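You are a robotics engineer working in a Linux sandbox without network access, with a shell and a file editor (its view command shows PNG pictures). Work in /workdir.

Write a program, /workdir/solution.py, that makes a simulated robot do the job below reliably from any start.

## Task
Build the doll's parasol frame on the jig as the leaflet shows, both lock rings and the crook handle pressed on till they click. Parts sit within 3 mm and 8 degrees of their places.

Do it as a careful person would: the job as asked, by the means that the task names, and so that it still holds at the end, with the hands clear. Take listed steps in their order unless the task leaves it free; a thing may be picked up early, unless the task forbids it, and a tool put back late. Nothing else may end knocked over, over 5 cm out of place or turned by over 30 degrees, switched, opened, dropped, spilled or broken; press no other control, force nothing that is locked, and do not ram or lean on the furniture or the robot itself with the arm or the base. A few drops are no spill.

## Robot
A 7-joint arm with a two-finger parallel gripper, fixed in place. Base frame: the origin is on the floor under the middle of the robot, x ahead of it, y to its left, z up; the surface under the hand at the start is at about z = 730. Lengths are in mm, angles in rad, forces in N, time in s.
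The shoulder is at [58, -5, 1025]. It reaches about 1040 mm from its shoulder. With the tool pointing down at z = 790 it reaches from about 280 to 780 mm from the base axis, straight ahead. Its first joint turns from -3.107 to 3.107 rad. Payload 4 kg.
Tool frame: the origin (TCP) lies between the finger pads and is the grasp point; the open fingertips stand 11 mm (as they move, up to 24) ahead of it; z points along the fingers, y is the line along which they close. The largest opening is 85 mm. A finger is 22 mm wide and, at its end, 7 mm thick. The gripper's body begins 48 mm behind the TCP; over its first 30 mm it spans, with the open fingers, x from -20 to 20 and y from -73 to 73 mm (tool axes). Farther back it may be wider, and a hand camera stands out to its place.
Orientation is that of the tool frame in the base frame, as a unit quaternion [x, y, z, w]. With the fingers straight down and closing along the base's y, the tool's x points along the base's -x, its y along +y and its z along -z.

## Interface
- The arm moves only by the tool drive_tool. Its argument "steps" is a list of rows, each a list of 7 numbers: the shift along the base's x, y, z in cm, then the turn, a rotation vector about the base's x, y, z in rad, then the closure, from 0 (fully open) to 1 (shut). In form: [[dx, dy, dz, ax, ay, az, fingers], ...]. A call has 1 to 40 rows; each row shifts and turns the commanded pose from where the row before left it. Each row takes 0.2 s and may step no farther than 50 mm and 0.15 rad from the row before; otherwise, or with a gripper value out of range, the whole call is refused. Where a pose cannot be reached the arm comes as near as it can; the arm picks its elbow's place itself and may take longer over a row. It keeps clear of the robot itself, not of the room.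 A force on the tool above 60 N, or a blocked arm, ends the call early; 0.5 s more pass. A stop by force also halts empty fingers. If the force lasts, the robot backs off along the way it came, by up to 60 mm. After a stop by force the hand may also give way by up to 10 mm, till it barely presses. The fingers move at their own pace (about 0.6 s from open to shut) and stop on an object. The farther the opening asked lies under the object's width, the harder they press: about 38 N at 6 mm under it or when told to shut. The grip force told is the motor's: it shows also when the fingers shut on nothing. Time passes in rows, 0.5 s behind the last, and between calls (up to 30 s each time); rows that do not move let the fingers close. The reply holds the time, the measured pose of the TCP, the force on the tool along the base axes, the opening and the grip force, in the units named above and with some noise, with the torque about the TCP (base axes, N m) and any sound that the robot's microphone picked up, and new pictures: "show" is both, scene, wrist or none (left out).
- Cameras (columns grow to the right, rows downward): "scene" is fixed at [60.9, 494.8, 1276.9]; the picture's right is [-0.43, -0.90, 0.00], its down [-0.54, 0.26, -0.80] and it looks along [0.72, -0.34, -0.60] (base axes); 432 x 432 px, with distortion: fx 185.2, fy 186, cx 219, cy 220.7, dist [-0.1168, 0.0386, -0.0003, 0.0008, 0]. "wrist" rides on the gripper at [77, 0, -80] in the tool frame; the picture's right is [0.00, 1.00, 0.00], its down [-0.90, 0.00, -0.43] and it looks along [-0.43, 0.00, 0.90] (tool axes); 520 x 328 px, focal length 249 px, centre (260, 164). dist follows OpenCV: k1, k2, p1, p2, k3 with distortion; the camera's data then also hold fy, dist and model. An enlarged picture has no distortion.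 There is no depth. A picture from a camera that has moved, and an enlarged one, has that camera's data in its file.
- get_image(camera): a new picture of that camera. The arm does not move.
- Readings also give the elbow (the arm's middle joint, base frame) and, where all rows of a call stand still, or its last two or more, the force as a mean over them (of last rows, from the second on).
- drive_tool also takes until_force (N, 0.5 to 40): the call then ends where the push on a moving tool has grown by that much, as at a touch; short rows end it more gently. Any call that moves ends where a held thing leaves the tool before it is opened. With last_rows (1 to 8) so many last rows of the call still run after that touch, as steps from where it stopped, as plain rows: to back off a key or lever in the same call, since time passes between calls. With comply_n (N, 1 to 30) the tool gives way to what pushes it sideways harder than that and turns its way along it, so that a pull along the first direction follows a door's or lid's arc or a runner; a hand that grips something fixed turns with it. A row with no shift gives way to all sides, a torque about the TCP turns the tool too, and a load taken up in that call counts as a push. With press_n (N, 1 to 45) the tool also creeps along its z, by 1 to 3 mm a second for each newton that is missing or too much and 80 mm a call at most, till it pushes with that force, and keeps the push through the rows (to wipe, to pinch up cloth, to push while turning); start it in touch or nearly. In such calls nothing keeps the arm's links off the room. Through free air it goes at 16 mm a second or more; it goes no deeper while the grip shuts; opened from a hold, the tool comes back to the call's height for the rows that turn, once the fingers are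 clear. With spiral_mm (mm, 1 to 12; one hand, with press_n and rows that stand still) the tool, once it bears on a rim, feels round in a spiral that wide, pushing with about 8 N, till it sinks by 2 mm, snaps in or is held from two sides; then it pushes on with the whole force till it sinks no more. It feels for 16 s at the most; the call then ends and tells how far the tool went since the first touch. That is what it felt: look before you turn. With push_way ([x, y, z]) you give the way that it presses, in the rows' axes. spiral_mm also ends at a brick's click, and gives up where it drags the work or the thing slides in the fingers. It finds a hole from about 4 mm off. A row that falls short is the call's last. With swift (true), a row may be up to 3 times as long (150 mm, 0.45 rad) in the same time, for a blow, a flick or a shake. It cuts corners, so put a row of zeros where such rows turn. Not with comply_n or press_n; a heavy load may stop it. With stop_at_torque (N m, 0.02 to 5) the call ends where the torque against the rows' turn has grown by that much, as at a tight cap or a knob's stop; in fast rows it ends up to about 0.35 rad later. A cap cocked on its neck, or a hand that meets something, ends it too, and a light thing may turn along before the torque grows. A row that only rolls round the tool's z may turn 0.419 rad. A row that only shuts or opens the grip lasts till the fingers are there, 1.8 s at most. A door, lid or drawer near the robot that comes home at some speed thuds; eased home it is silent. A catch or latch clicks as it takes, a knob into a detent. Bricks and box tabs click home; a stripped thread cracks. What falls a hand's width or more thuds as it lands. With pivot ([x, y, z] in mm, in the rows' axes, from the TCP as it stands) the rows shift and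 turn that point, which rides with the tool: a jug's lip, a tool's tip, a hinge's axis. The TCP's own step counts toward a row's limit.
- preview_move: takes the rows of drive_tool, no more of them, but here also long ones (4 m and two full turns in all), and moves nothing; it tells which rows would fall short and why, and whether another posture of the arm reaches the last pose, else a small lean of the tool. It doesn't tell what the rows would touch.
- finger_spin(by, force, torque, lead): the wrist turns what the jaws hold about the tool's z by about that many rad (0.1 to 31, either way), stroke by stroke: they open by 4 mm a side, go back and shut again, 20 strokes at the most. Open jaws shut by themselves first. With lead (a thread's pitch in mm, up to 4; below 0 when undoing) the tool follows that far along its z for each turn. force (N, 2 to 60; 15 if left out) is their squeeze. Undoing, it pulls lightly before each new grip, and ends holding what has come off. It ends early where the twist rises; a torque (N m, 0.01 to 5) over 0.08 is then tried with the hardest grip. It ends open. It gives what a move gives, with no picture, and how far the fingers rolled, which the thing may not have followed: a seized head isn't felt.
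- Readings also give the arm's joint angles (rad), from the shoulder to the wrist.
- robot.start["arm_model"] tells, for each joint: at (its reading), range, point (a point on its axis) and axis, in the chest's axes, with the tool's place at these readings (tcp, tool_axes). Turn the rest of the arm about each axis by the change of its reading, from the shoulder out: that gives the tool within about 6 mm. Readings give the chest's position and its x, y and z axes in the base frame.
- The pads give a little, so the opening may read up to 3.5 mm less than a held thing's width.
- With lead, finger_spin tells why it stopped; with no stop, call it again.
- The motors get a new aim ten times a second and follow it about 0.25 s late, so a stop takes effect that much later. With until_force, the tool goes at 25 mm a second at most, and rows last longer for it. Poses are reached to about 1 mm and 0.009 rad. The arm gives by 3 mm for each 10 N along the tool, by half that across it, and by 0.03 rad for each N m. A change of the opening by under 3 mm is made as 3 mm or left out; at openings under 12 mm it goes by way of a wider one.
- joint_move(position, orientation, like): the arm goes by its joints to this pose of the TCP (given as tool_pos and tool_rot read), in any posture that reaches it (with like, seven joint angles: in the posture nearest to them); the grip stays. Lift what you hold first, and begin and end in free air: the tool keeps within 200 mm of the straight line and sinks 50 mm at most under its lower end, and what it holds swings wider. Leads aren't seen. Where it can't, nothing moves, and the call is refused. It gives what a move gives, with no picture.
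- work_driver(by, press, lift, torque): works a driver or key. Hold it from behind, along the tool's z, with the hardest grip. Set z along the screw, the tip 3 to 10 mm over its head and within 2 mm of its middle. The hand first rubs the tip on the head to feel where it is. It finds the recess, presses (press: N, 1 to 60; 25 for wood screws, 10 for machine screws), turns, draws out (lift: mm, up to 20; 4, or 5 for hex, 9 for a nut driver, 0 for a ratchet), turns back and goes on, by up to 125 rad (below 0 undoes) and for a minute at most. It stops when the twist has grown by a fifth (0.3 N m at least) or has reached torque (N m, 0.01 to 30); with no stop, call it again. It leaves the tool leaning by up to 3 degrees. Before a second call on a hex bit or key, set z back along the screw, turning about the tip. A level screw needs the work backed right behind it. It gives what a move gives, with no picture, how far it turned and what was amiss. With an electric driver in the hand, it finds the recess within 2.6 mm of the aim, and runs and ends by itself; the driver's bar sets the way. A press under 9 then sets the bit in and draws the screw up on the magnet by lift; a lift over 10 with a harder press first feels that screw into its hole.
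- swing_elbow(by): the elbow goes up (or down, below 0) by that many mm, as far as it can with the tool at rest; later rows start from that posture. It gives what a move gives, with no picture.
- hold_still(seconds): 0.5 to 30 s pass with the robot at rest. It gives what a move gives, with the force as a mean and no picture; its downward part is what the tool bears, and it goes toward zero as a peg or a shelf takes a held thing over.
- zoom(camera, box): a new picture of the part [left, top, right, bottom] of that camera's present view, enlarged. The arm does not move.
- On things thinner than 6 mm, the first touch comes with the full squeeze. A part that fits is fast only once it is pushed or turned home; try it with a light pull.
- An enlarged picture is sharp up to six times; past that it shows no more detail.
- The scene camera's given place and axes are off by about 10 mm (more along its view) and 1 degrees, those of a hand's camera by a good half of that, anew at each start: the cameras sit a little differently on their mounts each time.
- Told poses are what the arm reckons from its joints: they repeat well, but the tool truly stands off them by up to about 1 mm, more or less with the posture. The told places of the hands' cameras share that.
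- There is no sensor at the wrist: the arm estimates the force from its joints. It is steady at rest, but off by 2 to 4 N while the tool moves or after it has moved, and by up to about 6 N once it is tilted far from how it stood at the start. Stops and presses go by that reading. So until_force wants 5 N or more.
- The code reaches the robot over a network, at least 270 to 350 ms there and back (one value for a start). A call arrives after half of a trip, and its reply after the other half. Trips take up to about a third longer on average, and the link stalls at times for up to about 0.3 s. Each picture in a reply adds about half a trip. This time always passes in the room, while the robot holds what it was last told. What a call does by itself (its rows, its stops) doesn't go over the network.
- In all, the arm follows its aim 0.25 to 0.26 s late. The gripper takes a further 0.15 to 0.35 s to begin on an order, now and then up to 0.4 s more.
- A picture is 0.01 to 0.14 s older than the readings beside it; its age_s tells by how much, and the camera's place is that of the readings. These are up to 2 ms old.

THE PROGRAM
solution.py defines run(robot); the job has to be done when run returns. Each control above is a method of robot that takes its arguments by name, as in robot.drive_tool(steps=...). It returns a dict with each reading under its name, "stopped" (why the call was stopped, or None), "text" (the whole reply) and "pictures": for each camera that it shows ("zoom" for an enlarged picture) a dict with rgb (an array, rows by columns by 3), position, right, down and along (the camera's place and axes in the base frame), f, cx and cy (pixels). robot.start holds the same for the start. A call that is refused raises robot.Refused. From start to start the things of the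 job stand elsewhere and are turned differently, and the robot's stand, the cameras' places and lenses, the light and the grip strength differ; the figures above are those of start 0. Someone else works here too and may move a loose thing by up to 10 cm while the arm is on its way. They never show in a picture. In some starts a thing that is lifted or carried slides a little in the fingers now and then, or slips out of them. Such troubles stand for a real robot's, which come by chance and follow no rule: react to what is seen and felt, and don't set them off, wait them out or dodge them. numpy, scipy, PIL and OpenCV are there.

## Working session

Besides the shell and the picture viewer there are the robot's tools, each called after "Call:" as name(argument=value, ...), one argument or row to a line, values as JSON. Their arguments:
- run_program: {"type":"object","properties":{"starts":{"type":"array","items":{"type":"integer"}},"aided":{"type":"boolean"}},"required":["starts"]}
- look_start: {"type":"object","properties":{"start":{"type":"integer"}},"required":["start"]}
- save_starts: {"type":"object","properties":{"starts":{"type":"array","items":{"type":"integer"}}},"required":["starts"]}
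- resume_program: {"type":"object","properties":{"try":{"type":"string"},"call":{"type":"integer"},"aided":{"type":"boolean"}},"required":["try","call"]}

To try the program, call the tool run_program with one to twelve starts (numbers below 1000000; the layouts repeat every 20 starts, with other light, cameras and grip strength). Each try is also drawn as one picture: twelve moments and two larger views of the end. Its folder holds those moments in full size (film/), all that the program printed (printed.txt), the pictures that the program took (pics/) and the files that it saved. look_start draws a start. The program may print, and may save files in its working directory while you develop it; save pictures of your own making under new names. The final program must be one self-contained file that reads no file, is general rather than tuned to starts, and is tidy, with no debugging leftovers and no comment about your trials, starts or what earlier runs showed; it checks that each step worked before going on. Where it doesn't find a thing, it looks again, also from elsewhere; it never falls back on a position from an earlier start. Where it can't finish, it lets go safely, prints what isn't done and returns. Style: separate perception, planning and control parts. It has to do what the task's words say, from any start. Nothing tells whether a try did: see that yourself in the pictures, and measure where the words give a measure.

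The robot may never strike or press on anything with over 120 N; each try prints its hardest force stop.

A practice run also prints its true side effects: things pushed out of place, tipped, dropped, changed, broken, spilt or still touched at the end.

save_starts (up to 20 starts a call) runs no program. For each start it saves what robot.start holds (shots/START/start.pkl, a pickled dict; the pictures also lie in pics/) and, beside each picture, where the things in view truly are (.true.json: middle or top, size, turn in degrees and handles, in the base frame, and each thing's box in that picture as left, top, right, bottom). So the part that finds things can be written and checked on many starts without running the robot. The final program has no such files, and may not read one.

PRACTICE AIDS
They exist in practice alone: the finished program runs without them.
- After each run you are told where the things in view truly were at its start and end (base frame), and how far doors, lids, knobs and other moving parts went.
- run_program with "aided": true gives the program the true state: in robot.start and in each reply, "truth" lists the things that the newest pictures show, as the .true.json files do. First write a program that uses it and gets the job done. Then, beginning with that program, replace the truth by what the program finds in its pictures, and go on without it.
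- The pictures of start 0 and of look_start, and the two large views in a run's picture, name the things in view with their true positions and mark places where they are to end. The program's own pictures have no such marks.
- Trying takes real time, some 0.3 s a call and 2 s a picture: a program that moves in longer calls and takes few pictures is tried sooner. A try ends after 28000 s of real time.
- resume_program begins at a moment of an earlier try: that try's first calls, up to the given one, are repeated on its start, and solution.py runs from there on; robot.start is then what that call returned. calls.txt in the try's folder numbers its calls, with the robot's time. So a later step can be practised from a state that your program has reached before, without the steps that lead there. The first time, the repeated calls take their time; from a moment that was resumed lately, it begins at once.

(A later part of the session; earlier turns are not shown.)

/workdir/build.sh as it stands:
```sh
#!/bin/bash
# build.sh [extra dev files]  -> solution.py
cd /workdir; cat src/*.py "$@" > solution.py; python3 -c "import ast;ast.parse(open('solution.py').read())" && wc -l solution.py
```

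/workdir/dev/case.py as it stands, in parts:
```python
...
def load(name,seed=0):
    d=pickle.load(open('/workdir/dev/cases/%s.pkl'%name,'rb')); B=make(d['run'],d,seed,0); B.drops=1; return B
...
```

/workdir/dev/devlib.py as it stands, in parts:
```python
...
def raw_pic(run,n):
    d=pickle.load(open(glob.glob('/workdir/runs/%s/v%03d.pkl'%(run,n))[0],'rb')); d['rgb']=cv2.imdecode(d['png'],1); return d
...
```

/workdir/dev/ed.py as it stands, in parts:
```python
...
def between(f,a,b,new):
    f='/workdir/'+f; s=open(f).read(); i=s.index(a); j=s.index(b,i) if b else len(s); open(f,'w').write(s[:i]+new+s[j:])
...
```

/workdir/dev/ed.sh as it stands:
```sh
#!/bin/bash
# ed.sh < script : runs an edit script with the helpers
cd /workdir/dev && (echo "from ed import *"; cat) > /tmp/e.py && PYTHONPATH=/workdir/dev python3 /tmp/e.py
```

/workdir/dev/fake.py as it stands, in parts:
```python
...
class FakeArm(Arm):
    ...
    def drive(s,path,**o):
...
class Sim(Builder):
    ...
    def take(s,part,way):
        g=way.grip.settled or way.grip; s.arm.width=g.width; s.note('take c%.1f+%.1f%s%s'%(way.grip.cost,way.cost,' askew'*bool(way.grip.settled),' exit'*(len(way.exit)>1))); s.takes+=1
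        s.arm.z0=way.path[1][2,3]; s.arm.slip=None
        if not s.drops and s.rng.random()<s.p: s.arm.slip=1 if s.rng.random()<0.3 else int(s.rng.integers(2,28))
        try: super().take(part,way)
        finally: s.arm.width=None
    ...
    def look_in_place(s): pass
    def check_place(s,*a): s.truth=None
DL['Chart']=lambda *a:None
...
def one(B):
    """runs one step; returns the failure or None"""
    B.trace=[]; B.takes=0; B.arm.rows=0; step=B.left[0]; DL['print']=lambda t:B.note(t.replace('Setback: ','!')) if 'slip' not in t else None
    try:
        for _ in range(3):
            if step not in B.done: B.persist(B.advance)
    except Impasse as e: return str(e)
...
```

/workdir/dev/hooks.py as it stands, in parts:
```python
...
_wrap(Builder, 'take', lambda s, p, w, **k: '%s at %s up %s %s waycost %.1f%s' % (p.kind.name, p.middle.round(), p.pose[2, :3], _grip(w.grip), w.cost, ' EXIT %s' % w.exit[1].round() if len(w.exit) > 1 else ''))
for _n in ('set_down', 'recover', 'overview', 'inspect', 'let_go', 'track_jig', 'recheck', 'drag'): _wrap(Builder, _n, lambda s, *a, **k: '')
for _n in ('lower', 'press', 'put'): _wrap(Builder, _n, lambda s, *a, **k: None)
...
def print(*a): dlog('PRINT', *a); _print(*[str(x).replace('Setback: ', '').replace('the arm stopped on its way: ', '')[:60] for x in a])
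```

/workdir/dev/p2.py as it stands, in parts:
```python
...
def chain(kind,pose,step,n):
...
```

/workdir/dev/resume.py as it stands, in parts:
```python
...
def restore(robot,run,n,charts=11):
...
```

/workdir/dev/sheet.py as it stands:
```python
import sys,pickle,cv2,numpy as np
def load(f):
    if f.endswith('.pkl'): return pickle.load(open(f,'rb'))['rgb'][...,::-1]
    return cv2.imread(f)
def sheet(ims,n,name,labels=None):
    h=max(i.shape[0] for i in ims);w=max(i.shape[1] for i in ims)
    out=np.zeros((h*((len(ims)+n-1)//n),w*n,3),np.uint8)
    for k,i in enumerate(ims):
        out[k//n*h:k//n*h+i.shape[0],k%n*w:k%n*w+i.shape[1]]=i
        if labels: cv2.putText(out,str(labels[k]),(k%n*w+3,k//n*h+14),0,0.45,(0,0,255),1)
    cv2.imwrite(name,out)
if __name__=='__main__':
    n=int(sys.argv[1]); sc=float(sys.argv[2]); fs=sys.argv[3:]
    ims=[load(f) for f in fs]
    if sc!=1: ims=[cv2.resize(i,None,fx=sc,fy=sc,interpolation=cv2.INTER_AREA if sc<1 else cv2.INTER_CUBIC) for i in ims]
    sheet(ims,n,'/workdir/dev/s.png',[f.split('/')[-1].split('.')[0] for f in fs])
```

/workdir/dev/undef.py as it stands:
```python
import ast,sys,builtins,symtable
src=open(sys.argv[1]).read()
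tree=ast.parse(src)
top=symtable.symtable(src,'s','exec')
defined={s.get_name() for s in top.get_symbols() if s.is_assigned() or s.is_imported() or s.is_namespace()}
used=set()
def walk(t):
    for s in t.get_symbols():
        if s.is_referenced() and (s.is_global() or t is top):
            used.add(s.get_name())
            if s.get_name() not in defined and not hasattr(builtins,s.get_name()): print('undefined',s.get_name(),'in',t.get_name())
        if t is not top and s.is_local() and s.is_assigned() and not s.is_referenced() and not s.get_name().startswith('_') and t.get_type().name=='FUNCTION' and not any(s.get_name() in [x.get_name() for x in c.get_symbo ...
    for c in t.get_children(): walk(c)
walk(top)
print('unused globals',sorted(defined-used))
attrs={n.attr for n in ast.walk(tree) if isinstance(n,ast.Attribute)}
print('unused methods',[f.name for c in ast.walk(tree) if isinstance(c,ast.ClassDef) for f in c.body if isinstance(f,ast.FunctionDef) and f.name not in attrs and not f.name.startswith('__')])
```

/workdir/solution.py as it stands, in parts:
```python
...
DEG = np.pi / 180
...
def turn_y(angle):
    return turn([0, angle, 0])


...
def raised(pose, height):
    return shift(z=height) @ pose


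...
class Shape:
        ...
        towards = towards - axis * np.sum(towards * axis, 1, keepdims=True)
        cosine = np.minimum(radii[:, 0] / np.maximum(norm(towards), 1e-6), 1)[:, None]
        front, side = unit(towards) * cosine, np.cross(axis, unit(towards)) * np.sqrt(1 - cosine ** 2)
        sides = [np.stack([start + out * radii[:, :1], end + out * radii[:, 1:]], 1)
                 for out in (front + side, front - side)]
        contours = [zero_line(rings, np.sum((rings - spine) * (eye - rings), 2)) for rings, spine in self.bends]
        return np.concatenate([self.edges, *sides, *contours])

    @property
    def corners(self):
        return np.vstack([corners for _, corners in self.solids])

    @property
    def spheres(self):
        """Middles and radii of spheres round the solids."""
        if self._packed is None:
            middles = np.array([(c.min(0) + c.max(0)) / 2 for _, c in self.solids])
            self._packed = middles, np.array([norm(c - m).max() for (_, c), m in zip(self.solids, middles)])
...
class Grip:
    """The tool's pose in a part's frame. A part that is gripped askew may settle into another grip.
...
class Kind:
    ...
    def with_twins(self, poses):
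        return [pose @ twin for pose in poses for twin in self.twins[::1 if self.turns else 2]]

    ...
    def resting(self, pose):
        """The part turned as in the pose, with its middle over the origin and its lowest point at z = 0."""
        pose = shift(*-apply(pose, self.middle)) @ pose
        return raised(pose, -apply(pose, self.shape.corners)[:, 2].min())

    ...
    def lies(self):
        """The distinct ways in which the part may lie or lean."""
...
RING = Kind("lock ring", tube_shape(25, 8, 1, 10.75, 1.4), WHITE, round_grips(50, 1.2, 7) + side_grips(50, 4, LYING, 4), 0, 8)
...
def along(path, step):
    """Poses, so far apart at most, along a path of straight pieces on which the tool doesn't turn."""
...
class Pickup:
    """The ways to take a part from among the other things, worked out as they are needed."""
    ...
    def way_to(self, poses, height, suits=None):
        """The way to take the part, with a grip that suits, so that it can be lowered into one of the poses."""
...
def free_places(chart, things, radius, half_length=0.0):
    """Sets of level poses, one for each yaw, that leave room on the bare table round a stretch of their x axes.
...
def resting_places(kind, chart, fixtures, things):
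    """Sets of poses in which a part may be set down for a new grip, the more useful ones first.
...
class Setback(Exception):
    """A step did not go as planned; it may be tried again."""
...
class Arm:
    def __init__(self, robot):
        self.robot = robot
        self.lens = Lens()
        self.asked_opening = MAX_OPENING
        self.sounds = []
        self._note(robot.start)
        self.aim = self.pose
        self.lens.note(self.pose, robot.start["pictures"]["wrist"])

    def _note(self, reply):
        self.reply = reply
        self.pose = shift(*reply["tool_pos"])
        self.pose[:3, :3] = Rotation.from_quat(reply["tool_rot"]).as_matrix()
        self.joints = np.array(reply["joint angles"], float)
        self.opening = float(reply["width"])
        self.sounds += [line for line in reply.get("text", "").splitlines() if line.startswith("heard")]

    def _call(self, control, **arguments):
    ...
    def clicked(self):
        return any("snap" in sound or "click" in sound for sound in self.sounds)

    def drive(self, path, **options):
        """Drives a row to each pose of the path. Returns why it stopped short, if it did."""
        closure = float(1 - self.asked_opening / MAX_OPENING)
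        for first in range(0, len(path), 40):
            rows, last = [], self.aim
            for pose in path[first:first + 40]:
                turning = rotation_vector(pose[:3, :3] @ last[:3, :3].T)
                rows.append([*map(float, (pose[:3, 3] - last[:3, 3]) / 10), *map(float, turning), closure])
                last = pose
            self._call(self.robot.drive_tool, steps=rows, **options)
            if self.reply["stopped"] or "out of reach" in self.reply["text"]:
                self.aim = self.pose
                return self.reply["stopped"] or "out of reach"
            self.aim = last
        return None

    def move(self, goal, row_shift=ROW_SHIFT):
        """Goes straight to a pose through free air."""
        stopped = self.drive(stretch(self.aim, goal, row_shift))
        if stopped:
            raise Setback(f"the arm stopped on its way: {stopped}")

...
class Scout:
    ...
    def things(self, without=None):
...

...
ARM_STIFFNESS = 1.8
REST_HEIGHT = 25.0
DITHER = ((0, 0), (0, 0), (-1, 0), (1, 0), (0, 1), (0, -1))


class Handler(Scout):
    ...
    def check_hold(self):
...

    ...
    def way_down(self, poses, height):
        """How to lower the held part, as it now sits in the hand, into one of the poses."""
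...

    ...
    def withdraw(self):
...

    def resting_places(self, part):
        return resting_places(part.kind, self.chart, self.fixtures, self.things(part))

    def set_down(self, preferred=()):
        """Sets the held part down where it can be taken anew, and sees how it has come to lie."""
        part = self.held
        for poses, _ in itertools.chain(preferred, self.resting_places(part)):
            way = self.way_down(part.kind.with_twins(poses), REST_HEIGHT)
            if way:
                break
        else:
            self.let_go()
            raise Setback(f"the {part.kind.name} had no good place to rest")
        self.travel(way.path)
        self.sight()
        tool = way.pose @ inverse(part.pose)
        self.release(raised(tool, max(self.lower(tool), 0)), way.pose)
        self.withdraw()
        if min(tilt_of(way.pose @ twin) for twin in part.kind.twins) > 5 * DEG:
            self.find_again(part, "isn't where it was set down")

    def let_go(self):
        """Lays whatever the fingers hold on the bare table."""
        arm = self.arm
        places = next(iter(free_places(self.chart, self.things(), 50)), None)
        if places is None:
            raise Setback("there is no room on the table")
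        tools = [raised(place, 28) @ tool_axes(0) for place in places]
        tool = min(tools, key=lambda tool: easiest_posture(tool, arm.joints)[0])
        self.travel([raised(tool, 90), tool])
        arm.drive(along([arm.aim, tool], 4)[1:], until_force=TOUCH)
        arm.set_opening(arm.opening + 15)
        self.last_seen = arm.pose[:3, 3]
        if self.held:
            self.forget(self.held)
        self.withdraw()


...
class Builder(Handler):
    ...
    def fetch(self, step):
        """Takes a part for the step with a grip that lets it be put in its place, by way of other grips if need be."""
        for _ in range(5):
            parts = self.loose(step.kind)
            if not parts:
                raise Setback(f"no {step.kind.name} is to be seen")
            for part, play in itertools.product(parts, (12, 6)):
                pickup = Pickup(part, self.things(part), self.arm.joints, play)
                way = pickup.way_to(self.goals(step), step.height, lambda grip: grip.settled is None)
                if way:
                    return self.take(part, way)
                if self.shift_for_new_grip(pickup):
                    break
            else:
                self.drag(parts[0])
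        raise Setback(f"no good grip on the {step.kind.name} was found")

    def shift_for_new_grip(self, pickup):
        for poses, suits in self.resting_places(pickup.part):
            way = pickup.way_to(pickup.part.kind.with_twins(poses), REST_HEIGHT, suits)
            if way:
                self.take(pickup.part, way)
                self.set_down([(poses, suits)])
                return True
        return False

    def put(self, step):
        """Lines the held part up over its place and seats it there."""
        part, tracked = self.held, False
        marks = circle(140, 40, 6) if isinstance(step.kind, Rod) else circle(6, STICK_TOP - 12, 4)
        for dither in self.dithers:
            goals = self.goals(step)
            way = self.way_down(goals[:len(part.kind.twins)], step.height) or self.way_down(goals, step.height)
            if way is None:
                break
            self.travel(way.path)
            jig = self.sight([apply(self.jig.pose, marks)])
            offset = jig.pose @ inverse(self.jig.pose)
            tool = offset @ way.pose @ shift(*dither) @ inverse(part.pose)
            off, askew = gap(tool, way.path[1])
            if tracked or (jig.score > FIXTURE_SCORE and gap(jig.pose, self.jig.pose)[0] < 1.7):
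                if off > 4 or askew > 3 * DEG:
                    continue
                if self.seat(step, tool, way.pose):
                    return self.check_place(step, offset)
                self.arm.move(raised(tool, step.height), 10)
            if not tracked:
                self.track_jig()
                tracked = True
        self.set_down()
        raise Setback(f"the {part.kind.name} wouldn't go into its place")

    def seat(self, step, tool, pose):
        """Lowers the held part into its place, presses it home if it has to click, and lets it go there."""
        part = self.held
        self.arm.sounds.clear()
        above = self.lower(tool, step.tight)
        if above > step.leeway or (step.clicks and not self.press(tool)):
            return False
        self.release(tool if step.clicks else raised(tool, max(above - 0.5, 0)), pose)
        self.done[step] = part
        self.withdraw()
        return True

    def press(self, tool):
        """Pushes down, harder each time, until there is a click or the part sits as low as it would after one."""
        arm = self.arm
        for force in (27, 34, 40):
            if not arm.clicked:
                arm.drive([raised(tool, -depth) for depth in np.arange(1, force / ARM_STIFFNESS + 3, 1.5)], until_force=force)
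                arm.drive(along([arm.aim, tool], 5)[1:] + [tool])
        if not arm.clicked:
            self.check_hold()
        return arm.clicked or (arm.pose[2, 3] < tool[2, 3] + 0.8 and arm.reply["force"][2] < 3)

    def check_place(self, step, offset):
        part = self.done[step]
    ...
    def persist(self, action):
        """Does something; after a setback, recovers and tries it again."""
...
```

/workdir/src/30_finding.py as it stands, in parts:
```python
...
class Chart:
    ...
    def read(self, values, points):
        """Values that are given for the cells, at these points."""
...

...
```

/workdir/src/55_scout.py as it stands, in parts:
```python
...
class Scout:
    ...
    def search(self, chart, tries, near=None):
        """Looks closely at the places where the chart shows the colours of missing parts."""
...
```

```bash
cd /workdir/dev; cat > t1.py <<'E'
from devlib import *
run='/workdir/runs/023_start3'; n=len(glob.glob(run+'/v*.pkl')); last=None
for k in range(40,n+1):
    d=pickle.load(open(run+'/v%03d.pkl'%k,'rb')); T=d.get('truth') or []
    R=[(t['centre'],t['tilt'],t['yaw']) for t in T if t['name'].endswith('ring')]
    if R and R!=last and k<80: print(k,d['call'],R)
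    last=R or last
E
python3 t1.py; sed -n 381,410p ../runs/023_start3/log.txt | cut -c1-180
```

```text
>> take lock ring at [480. 325. 740.] up [ 0.14 -0.23  0.96] w 50.0 at [ 5.  0. 25.] z [-0.62 -0.   -0.79] cost 2.1 waycost 0.6
  #210 570.5s drive_tool40 up34  pos [477.1 324.  970.2] F [-0.5  0.8 -1.9] w 61.9  
  #211 572.6s drive_tool6 up-16  pos [477.1 323.8 798.9] F [-2.6 -0.3 -1.6] w 61.9  
  pic66 #212 zoom 4.9 view-aim [-0.26  0.28 -0.76] q [ 0.59  0.79  0.27  1.66 -0.84  0.87 -0.85]
fit92 take lockring True d [-0.31 -0.28  0.01  0.03 -0.18  0.  ] | 0.81
  #213 574.7s drive_tool2 up0  pos [477.3 324.4 799.4] F [-2.7 -0.2 -1.7] w 61.9  
  #214 577.4s drive_tool9 up-5 {'until_force': 8.0} pos [479.7 326.7 761.9] F [-1.2  1.4 -0.6] w 61.9  
  #215 579.5s drive_tool1 up0  pos [479.6 326.  762.3] F [-0.5  1.  -1.8] w 50.0  
  #216 581.6s drive_tool6 up38  pos [479.3 326.1 800.6] F [-0.9 -0.1 -3.8] w 50.0  
  #217 589.4s drive_tool24 up220  pos [379.8 472.3 962.6] F [ 2.4 -0.3 -2. ] w 50.0  
  pic67 #218 zoom 4.8 view-aim [-0.27  0.74  0.74] q [ 0.74  0.73  0.2   1.28 -0.8   1.38 -1.11]
  best follow_in_hand lockring 0.66 d [-0.27  0.48  0.15  2.11  0.47  0.  ] | 0.66 0.15 0.13 0.66 0.66
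fit93 sight lockring 0.66 d [-0.01  0.01 -0.    0.04  0.    0.  ] jig 0.80 d [-0.2   0.1  -0.26  0.    0.    0.  ]
    in hand off grip [-0.25  0.5   0.16  2.15  0.47 -0.  ]
  #219 592.3s drive_tool2 up0  pos [380.9 472.1 962.6] F [ 0.9  0.6 -2. ] w 50.0  
  #220 601.0s drive_tool39 up-5 {'until_force': 8.0} pos [380.5 472.6 803.3] F [-0.8 -0.6  3.5] w 50.0  
<< lower ended 0.5 []
  #221 604.2s drive_tool12 up1 {'until_force': 27} pos [380.7 472.8 799.9] F [-4.6 -5.9 21.8] w 50.0  
  #222 606.2s drive_tool5 up18  pos [380.6 472.4 804.3] F [-1.4 -1.1 -2.6] w 50.0  
  #223 610.0s drive_tool14 up-1 {'until_force': 34} pos [381.  472.8 799.7] F [-5.4 -8.3 24.2] w 50.0  
  #224 612.1s drive_tool6 up21  pos [380.7 472.3 803.7] F [-0.3 -0.8 -3.9] w 50.0  
  #225 616.4s drive_tool17 up-1 {'until_force': 40} pos [381.1 472.6 799.1] F [-3.9 -8.8 29.8] w 50.4  
  #226 618.5s drive_tool6 up25  pos [380.8 472.4 803.5] F [-0.4 -1.  -3.6] w 50.0  
<< press ended 1.0 []
>> release at [375. 474. 778.] up [0. 0. 1.] tool z [-0.45  0.41 -0.79]
  #227 619.6s drive_tool1 up0  pos [380.8 472.4 803.3] F [-0.5 -0.9 -3.6] w 50.0  
  #228 620.8s drive_tool1 up0  pos [380.8 472.4 803.4] F [-0.4 -1.  -3. ] w 61.9  
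  #229 622.7s drive_tool5 up38  pos [382.  472.8 841.9] F [-0.8  1.  -2.9] w 61.9  
  pic68 #230 zoom 4.9 view-aim [0.27 0.04 0.61] q [ 0.74  0.91  0.18  1.35 -0.85  1.22 -0.97]
fit94 check_place lockring worth 0.90 edge 0.71 d [-0.05  0.05  0.21 -0.12 -0.1  -0.  ]
```

```bash
cd /workdir/dev; grep -n " pic\|>> take\|release" ../runs/027_start12/log.txt | awk -F: '$1>293 && $1<366' | cut -c1-50; cat > t1.py <<'E'
from devlib import *
import re
L=open('/workdir/runs/027_start12/log.txt').read().split('\n')
p2=[int(re.search(r'pic(\d+)',l).group(1)) for l in L[293:366] if re.search(r' pic(\d+)',l)]
print(p2)
ims=[]
for n in [p2[0]]+p2[-5:]:
    d=raw_pic('027_start12',n); ims.append(d['rgb'][...,::-1].copy()); cv2.putText(ims[-1],str(n),(5,20),0,0.6,(0,0,255),2)
cv2.imwrite('s.png',np.vstack([np.hstack(ims[:3]),np.hstack(ims[3:])]))
E
python3 t1.py
```

```text
297:>> take sleeve at [531. 350. 753.] up [0. 0. 1
299:  pic51 #179 zoom 5.2 view-aim [ 0.04  0.05 -0
313:  pic52 #187 zoom 1.4 view-aim [-1.93  0.56 -0
316:  pic53 #190 zoom 1.4 view-aim [ 0.7   1.78 -1
320:  pic54 #192 zoom 1.0 view-aim [1.05 0.48 0.78
322:  pic55 #194 zoom 1.0 view-aim [-0.72  0.4   1
324:  pic56 #196 zoom 1.0 view-aim [ 0.45 -0.02  0
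332:  pic57 #198 zoom 3.3 view-aim [-0.5  -0.01  0
334:  pic58 #200 zoom 3.3 view-aim [ 0.13  0.38 -0
337:  pic59 #202 zoom 3.9 view-aim [ 0.14  0.61 -0
340:>> take sleeve at [375. 277. 741.] up [-0. -0.
342:  pic60 #204 zoom 5.3 view-aim [-0.75  0.56 -0
349:  pic61 #210 zoom 4.1 view-aim [-0.24  0.92  1
356:>> release at [340. 511. 788.] up [0. 0. 1.] t
360:  pic62 #216 zoom 5.8 view-aim [-0.25 -0.09 -0
364:>> take runner at [605. 193. 752.] up [ 0. -0.
[51, 52, 53, 54, 55, 56, 57, 58, 59, 60, 61, 62, 63]
```

View /workdir/dev/s.png

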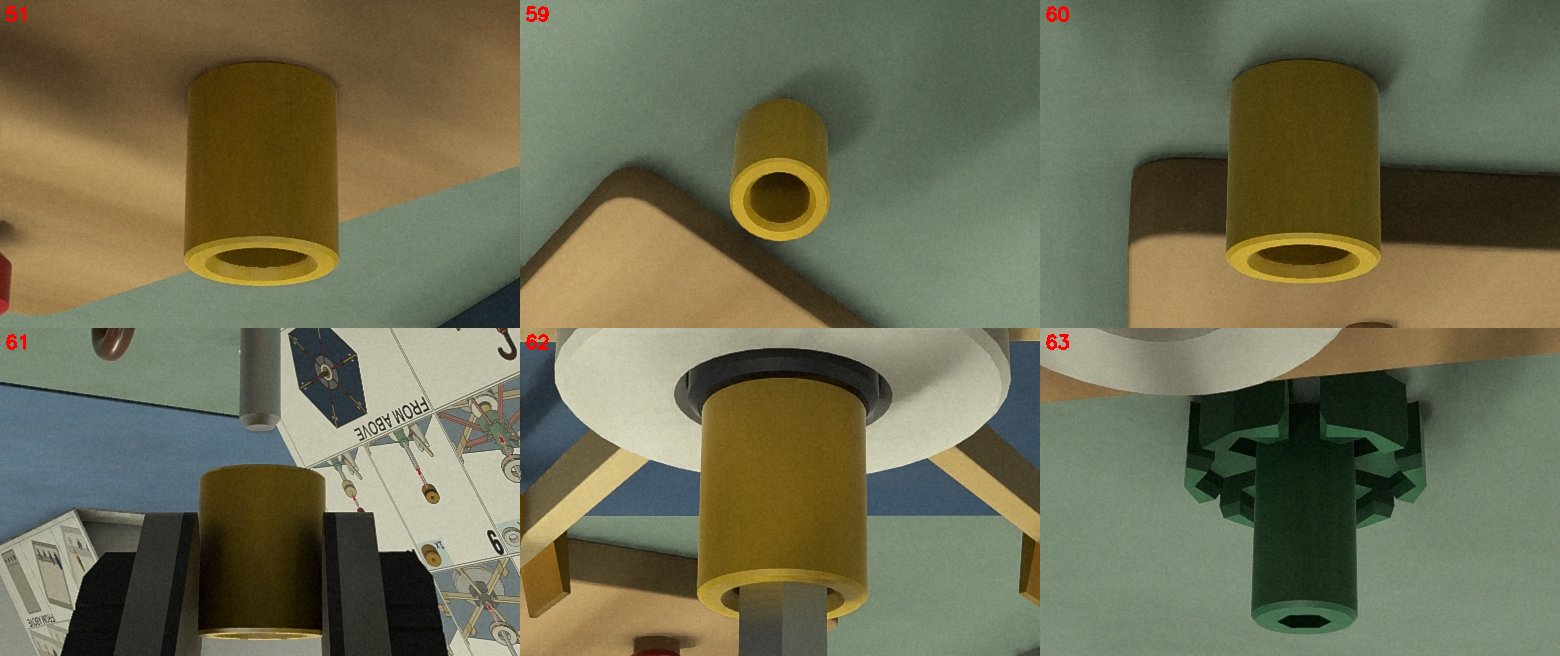

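```bash
cd /workdir; cat dev/resume.py dev/r1.py; grep -n "sounds\|heard\|clicked" dev/fake.py dev/hooks.py | cut -c1-160
```

```text
# ---------------- dev resume ----------------
import glob
_SH={f.name:f for f in FIXTURES}
_KI={k.name.replace(' ',''):k for k in KIT}
def _load(run,n):
    d=pickle.load(open('/workdir/runs/%s/v%03d.pkl'%(run,n),'rb')); d['rgb']=cv2.imdecode(d['png'],1); return d
def restore(robot,run,n,charts=11):
    d=_load(run,n)
    if 'wrist' not in robot.start.get('pictures',{}):
        robot.start.setdefault('pictures',{}).update(robot.get_image(camera='wrist')['pictures'])
    if 'tool_pos' not in robot.start or 'joint angles' not in robot.start:
        robot.start.update({k:v for k,v in robot.hold_still(seconds=0.5).items() if k!='pictures'})
    B=Builder(Arm(robot)); L=B.arm.lens; L.pose,L.told_places,L.table_tone=d['lens'][0],[d['lens'][1]]*15,d['lens'][2]
    B.arm.asked_opening=d['asked']
    if d['grip']: B.grip=Grip(d['grip'][0],d['grip'][1],0,d['grip'][2])
    for a,p,h,pl in d['state']:
        if a in _SH: B.fixtures[_SH[a]]=Body(_SH[a].shape,p)
        else:
            B.parts.append(Part(_KI[a].shape,p,in_hand=h,kind=_KI[a]))
            if pl is not None: B.done[LEAFLET_STEPS[pl]]=B.parts[-1]
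    B.chart=Chart([View(_load(run,k),L,85) for k in range(1,charts+1)],*WORKSPACE)
    B.survey=lambda:None
    return B


def run(robot):
    B=Builder(Arm(robot)); B.survey(); arm=B.arm
    for kind,att in ((STRETCHER,np.eye(4)),(RING,np.eye(4)),(SLEEVE,turn_y(np.pi/2)),(CROOK,turn_x(np.pi/2)),(RIB,np.eye(4))):
        try:
            part=B.loose(kind)[-1]
            spots=free_spots(B.chart,B.things(part),B.jig.pose[:3,3],kind.radius+25)
            poses=[level_pose(spots[0]+3*UP,yaw)@kind.resting(att)@t for yaw in np.arange(0,360,30)*DEG for t in kind.twins[::4]]
            way=Pickup(part,B.things(part),arm.joints).way_to(poses,REST_HEIGHT)
            if not way: _print(kind.name,'no way'); continue
            B.take(part,way); B.set_down([(poses,None)])
            part=B.loose(kind)[0] if kind in (SLEEVE,CROOK) else part
            if kind not in (SLEEVE,CROOK): B.find_again(part,'gone'); part=B.parts[-1]
            global roomier
            roomier=lambda p,o,c:[(0,45*heading(a)) for a in (1.0,)]
            before=part.pose; B.drag(part); p=B.parts[-1]
            _print(kind.name,'wanted',45*heading(1.0),'got',p.middle-apply(before,kind.middle),'turn',rotation_vector(p.pose@inverse(before)))
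        except Setback as e: _print(kind.name,e); B.recover()
dev/fake.py:10:        s.pose=s.aim=pose; s.joints=joints; s.opening=s.asked_opening=opening; s.sounds=[]; s.reply={'force':[0,0,0]}; s.width=None; s.rows=0; s.
dev/fake.py:18:        if o.get('until_force',0)>20: s.sounds.append('snap')
dev/hooks.py:110:        if name in ('lower', 'press'): dlog('<< %s ended %.1f %s' % (name, r, self.arm.sounds))
```

```bash
cd /workdir; dev/ed.sh <<'E'
sub(A,"        self.sounds = []\n","        self.clicked = False\n")
sub(A,'''        self.sounds += [line for line in reply.get("text", "").splitlines() if line.startswith("heard")]
''','''        sounds = [line for line in reply.get("text", "").splitlines() if line.startswith("heard")]
        self.clicked |= any("snap" in sound or "click" in sound for sound in sounds)
''')
between(A,"    @property\n    def clicked(self):","    def drive(self","")
sub(J,'''    def set_down(self, preferred=()):
        """Sets the held part down where it can be taken anew, and sees how it has come to lie."""
        part = self.held
        for poses, _ in itertools.chain(preferred, self.resting_places(part)):
            way = self.way_down(part.kind.with_twins(poses), REST_HEIGHT)
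''','''    def set_down(self, preferred=()):
        """Sets the held part down, in one of the preferred poses or where else it can be taken anew, and sees how it lies."""
        part = self.held
        for poses in itertools.chain([preferred], (poses for poses, _ in self.resting_places(part))):
            way = self.way_down(poses, REST_HEIGHT)
''')
sub(J,'''        return resting_places(part.kind, self.chart, self.fixtures, self.things(part))
''','''        for poses, suits in resting_places(part.kind, self.chart, self.fixtures, self.things(part)):
            yield part.kind.with_twins(poses), suits
''')
between(J,'''    def shift_for_new_grip(self, pickup):''','''    def put(self, step):''','')
sub(J,'''                if self.shift_for_new_grip(pickup):
''','''                if self.rest_anew(pickup, self.resting_places(part)):
''')
sub(J,'''    def let_go(self):''','''    def rest_anew(self, pickup, places):
        """Moves a part to the first of these sets of resting places that it can be taken to, if there is one."""
        for poses, suits in places:
            way = pickup.way_to(poses, REST_HEIGHT, suits)
            if way:
                self.take(pickup.part, way)
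                self.set_down(poses)
                return True
        return False

    def turn_over(self):
        """Lays the held ring down, then stands it on its edge, leaning so far that it falls on its other face."""
        ring = self.held
        self.set_down()
        others, leaning = self.things(ring), RING.resting(turn_y(-TOPPLING))
        places = [([place @ leaning for place in places], None) for places in free_places(self.chart, others, 3 * RING.radius)]
        self.rest_anew(Pickup(ring, others, self.arm.joints), places)

    def let_go(self):''')
sub(J,"REST_HEIGHT = 25.0\n","REST_HEIGHT = 25.0\nTOPPLING = 103 * DEG\n")
sub(J,'''                self.arm.move(raised(tool, step.height), 10)
''','''                self.back_out(step, tool)
''')
sub(J,'''        self.arm.sounds.clear()
''','')
sub(J,'''        self.done[step] = part
        self.withdraw()
        return True
''','''        self.done[step], self.arm.clicked = part, False
        self.withdraw()
        return True

    def back_out(self, step, tool):
        """Lifts a part that hasn't been seated. A lock ring looks the same either way up, but catches only one way."""
        upside_down = step.kind is RING and self.arm.pose[2, 3] < tool[2, 3] + 1.8
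        self.arm.move(raised(tool, step.height), 10)
        if upside_down:
            self.turn_over()
            raise Setback("the lock ring went home without a click")
''')
between(J,'''    def press(self, tool):''','''    def check_place''','''    def press(self, tool):
        """Pushes down, harder each time, until there has been a click."""
        arm = self.arm
        for force in (27, 34, 40):
            arm.drive([raised(tool, -depth) for depth in np.arange(1, force / ARM_STIFFNESS + 3, 1.5)], until_force=force)
            arm.drive(along([arm.aim, tool], 5)[1:] + [tool])
            if arm.clicked:
                return True
        self.check_hold()
        return False

''')
sub(D,"self.arm.sounds))","self.arm.clicked))")
sub(D,"'recheck', 'drag')","'recheck', 'drag', 'turn_over')")
sub('dev/fake.py',"s.sounds=[];","s.clicked=False;")
sub('dev/fake.py',"s.sounds.append('snap')","s.clicked=True")
sub('dev/resume.py',"B.grip=Grip(d['grip'][0],d['grip'][1],0,d['grip'][2])","B.grip=Grip(d['grip'][0],d['grip'][1],0,d['grip'][2]); B.dithers=iter(DITHER)")
E
cat > dev/r1.py <<'E'


def run(robot):
    B=restore(robot,'027_start18',61)
    for _ in range(2): B.persist(B.advance)
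E
./build.sh dev/hooks.py dev/resume.py dev/r1.py; python3 dev/undef.py solution.py | grep -v "unused local"; grep -n "^21[01]\|^ *21[01]" runs/027_start18/calls.txt | cut -c1-100; grep -n "set_down\|shift_for\|resting" dev/fake.py | cut -c1-200
```

```text
2769 solution.py
unused globals ['glob', 're', 'run']
unused methods []
210:210 529.3 s drive_tool
211:211 529.7 s zoom
72:        if sys._getframe(1).f_code.co_name!='set_down':
```

Call:
resume_program(
  try="027_start18",
  call=211,
  aided=true,
)

```text
start 18: the program ran to its end; ended at 629 s after 36 calls; force stops 0; side effects: none; picture: runs/028_start18/film.png
truly, at the start (base frame, mm): short black notch middle [492.0, -73.0, 754.0], turned -90.0 degrees; yellow stop sleeve middle [632.0, -73.0, 753.0], turned -90.0 degrees; tall green runner middle [429.0, -160.0, 758.0], turned 47.0 degrees; gold tip cup middle [529.0, -276.0, 736.0], turned -96.0 degrees; long bamboo rib middle [615.0, 585.0, 760.0], turned 2.0 degrees; long bamboo rib middle [616.0, 551.0, 760.0], turned 2.0 degrees; red stretcher middle [478.0, 546.0, 755.0], turned 2.0 degrees; long bamboo rib middle [618.0, 517.0, 760.0], turned 2.0 degrees; red stretcher middle [479.0, 512.0, 755.0], turned 2.0 degrees; long bamboo rib middle [619.0, 483.0, 760.0], turned 2.0 degrees; red stretcher middle [480.0, 478.0, 755.0], turned 2.0 degrees; long bamboo rib middle [620.0, 449.0, 760.0], turned 2.0 degrees; red stretcher middle [481.0, 444.0, 755.0], turned 2.0 degrees; long bamboo rib middle [621.0, 415.0, 760.0], turned 2.0 degrees; red stretcher middle [483.0, 410.0, 755.0], turned 2.0 degrees; white lock ring middle [562.0, -73.0, 752.0], turned -90.0 degrees
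truly, at the end (base frame, mm): short black notch middle [602.0, 170.0, 776.0], turned -91.0 degrees; yellow stop sleeve middle [602.0, 170.0, 799.0], turned -44.0 degrees; tall green runner middle [429.0, -160.0, 758.0], turned 47.0 degrees; gold tip cup middle [529.0, -276.0, 736.0], turned -96.0 degrees; long bamboo rib middle [525.0, 126.0, 778.0], turned -150.0 degrees; long bamboo rib middle [526.0, 214.0, 778.0], turned 150.0 degrees; long bamboo rib middle [602.0, 259.0, 778.0], turned 90.0 degrees; long bamboo rib middle [678.0, 214.0, 778.0], turned 30.0 degrees; long bamboo rib middle [679.0, 126.0, 778.0], turned -30.0 degrees; long bamboo rib middle [602.0, 81.0, 778.0], turned -90.0 degrees; white lock ring middle [501.0, -375.0, 734.0], turned -71.0 degrees; white lock ring middle [602.0, 170.0, 783.0], turned -45.0 degrees; crook handle middle [702.0, -165.0, 774.0], turned -90.0 degrees; blue frame jig middle [602.0, 170.0, 830.0], turned -90.0 degrees; hub board middle [597.0, -115.0, 743.0], turned -90.0 degrees; rib board middle [570.0, 498.0, 743.0], turned -88.0 degrees
```

```bash
cd /workdir; cat > dev/r1.py <<'E'


def run(robot):
    B=restore(robot,'027_start18',61)
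    for p in B.parts:
        if p.kind is RING and p.pose[1,3]<-300: p.stray=True
    for _ in range(1): B.persist(B.advance)
E
./build.sh dev/hooks.py dev/resume.py dev/r1.py
```

```text
2771 solution.py
```

Call:
resume_program(
  try="027_start18",
  call=211,
  aided=true,
)

```text
start 18: the program ran to its end; ended at 2404 s after 582 calls; force stops 1, the hardest at 73 N; side effects: frame rib4 on the floor; frame rib5 on the floor; frame notch on the floor; frame ring0 on the floor; picture: runs/029_start18/film.png
truly, at the start (base frame, mm): short black notch middle [492.0, -73.0, 754.0], turned -90.0 degrees; yellow stop sleeve middle [632.0, -73.0, 753.0], turned -90.0 degrees; tall green runner middle [429.0, -160.0, 758.0], turned 47.0 degrees; gold tip cup middle [529.0, -276.0, 736.0], turned -96.0 degrees; long bamboo rib middle [615.0, 585.0, 760.0], turned 2.0 degrees; long bamboo rib middle [616.0, 551.0, 760.0], turned 2.0 degrees; red stretcher middle [478.0, 546.0, 755.0], turned 2.0 degrees; long bamboo rib middle [618.0, 517.0, 760.0], turned 2.0 degrees; red stretcher middle [479.0, 512.0, 755.0], turned 2.0 degrees; long bamboo rib middle [619.0, 483.0, 760.0], turned 2.0 degrees; red stretcher middle [480.0, 478.0, 755.0], turned 2.0 degrees; long bamboo rib middle [620.0, 449.0, 760.0], turned 2.0 degrees; red stretcher middle [481.0, 444.0, 755.0], turned 2.0 degrees; long bamboo rib middle [621.0, 415.0, 760.0], turned 2.0 degrees; red stretcher middle [483.0, 410.0, 755.0], turned 2.0 degrees; white lock ring middle [562.0, -73.0, 752.0], turned -90.0 degrees
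truly, at the end (base frame, mm): yellow stop sleeve middle [632.0, -73.0, 753.0], turned -90.0 degrees; tall green runner middle [429.0, -160.0, 758.0], turned 47.0 degrees; gold tip cup middle [529.0, -276.0, 736.0], turned -96.0 degrees; red collar middle [702.0, -73.0, 751.0], turned -90.0 degrees; long bamboo rib middle [530.0, -365.0, 735.0], turned 28.0 degrees; long bamboo rib middle [555.0, -362.0, 735.0], turned 29.0 degrees; long bamboo rib middle [603.0, 83.0, 774.0], turned -90.0 degrees; long bamboo rib middle [672.0, -335.0, 735.0], turned 99.0 degrees; white lock ring middle [562.0, -157.0, 752.0], turned -90.0 degrees; crook handle middle [702.0, -165.0, 774.0], turned -90.0 degrees; hub board middle [597.0, -115.0, 743.0], turned -90.0 degrees; blue frame jig middle [602.0, 170.0, 830.0], turned -90.0 degrees; frame leaflet middle [917.0, -71.0, 863.0], turned -97.0 degrees
stopped in row 40: the force on the tool passed its limit at
a rib is out of its place
no rib is to be seen
the rib has shifted
```

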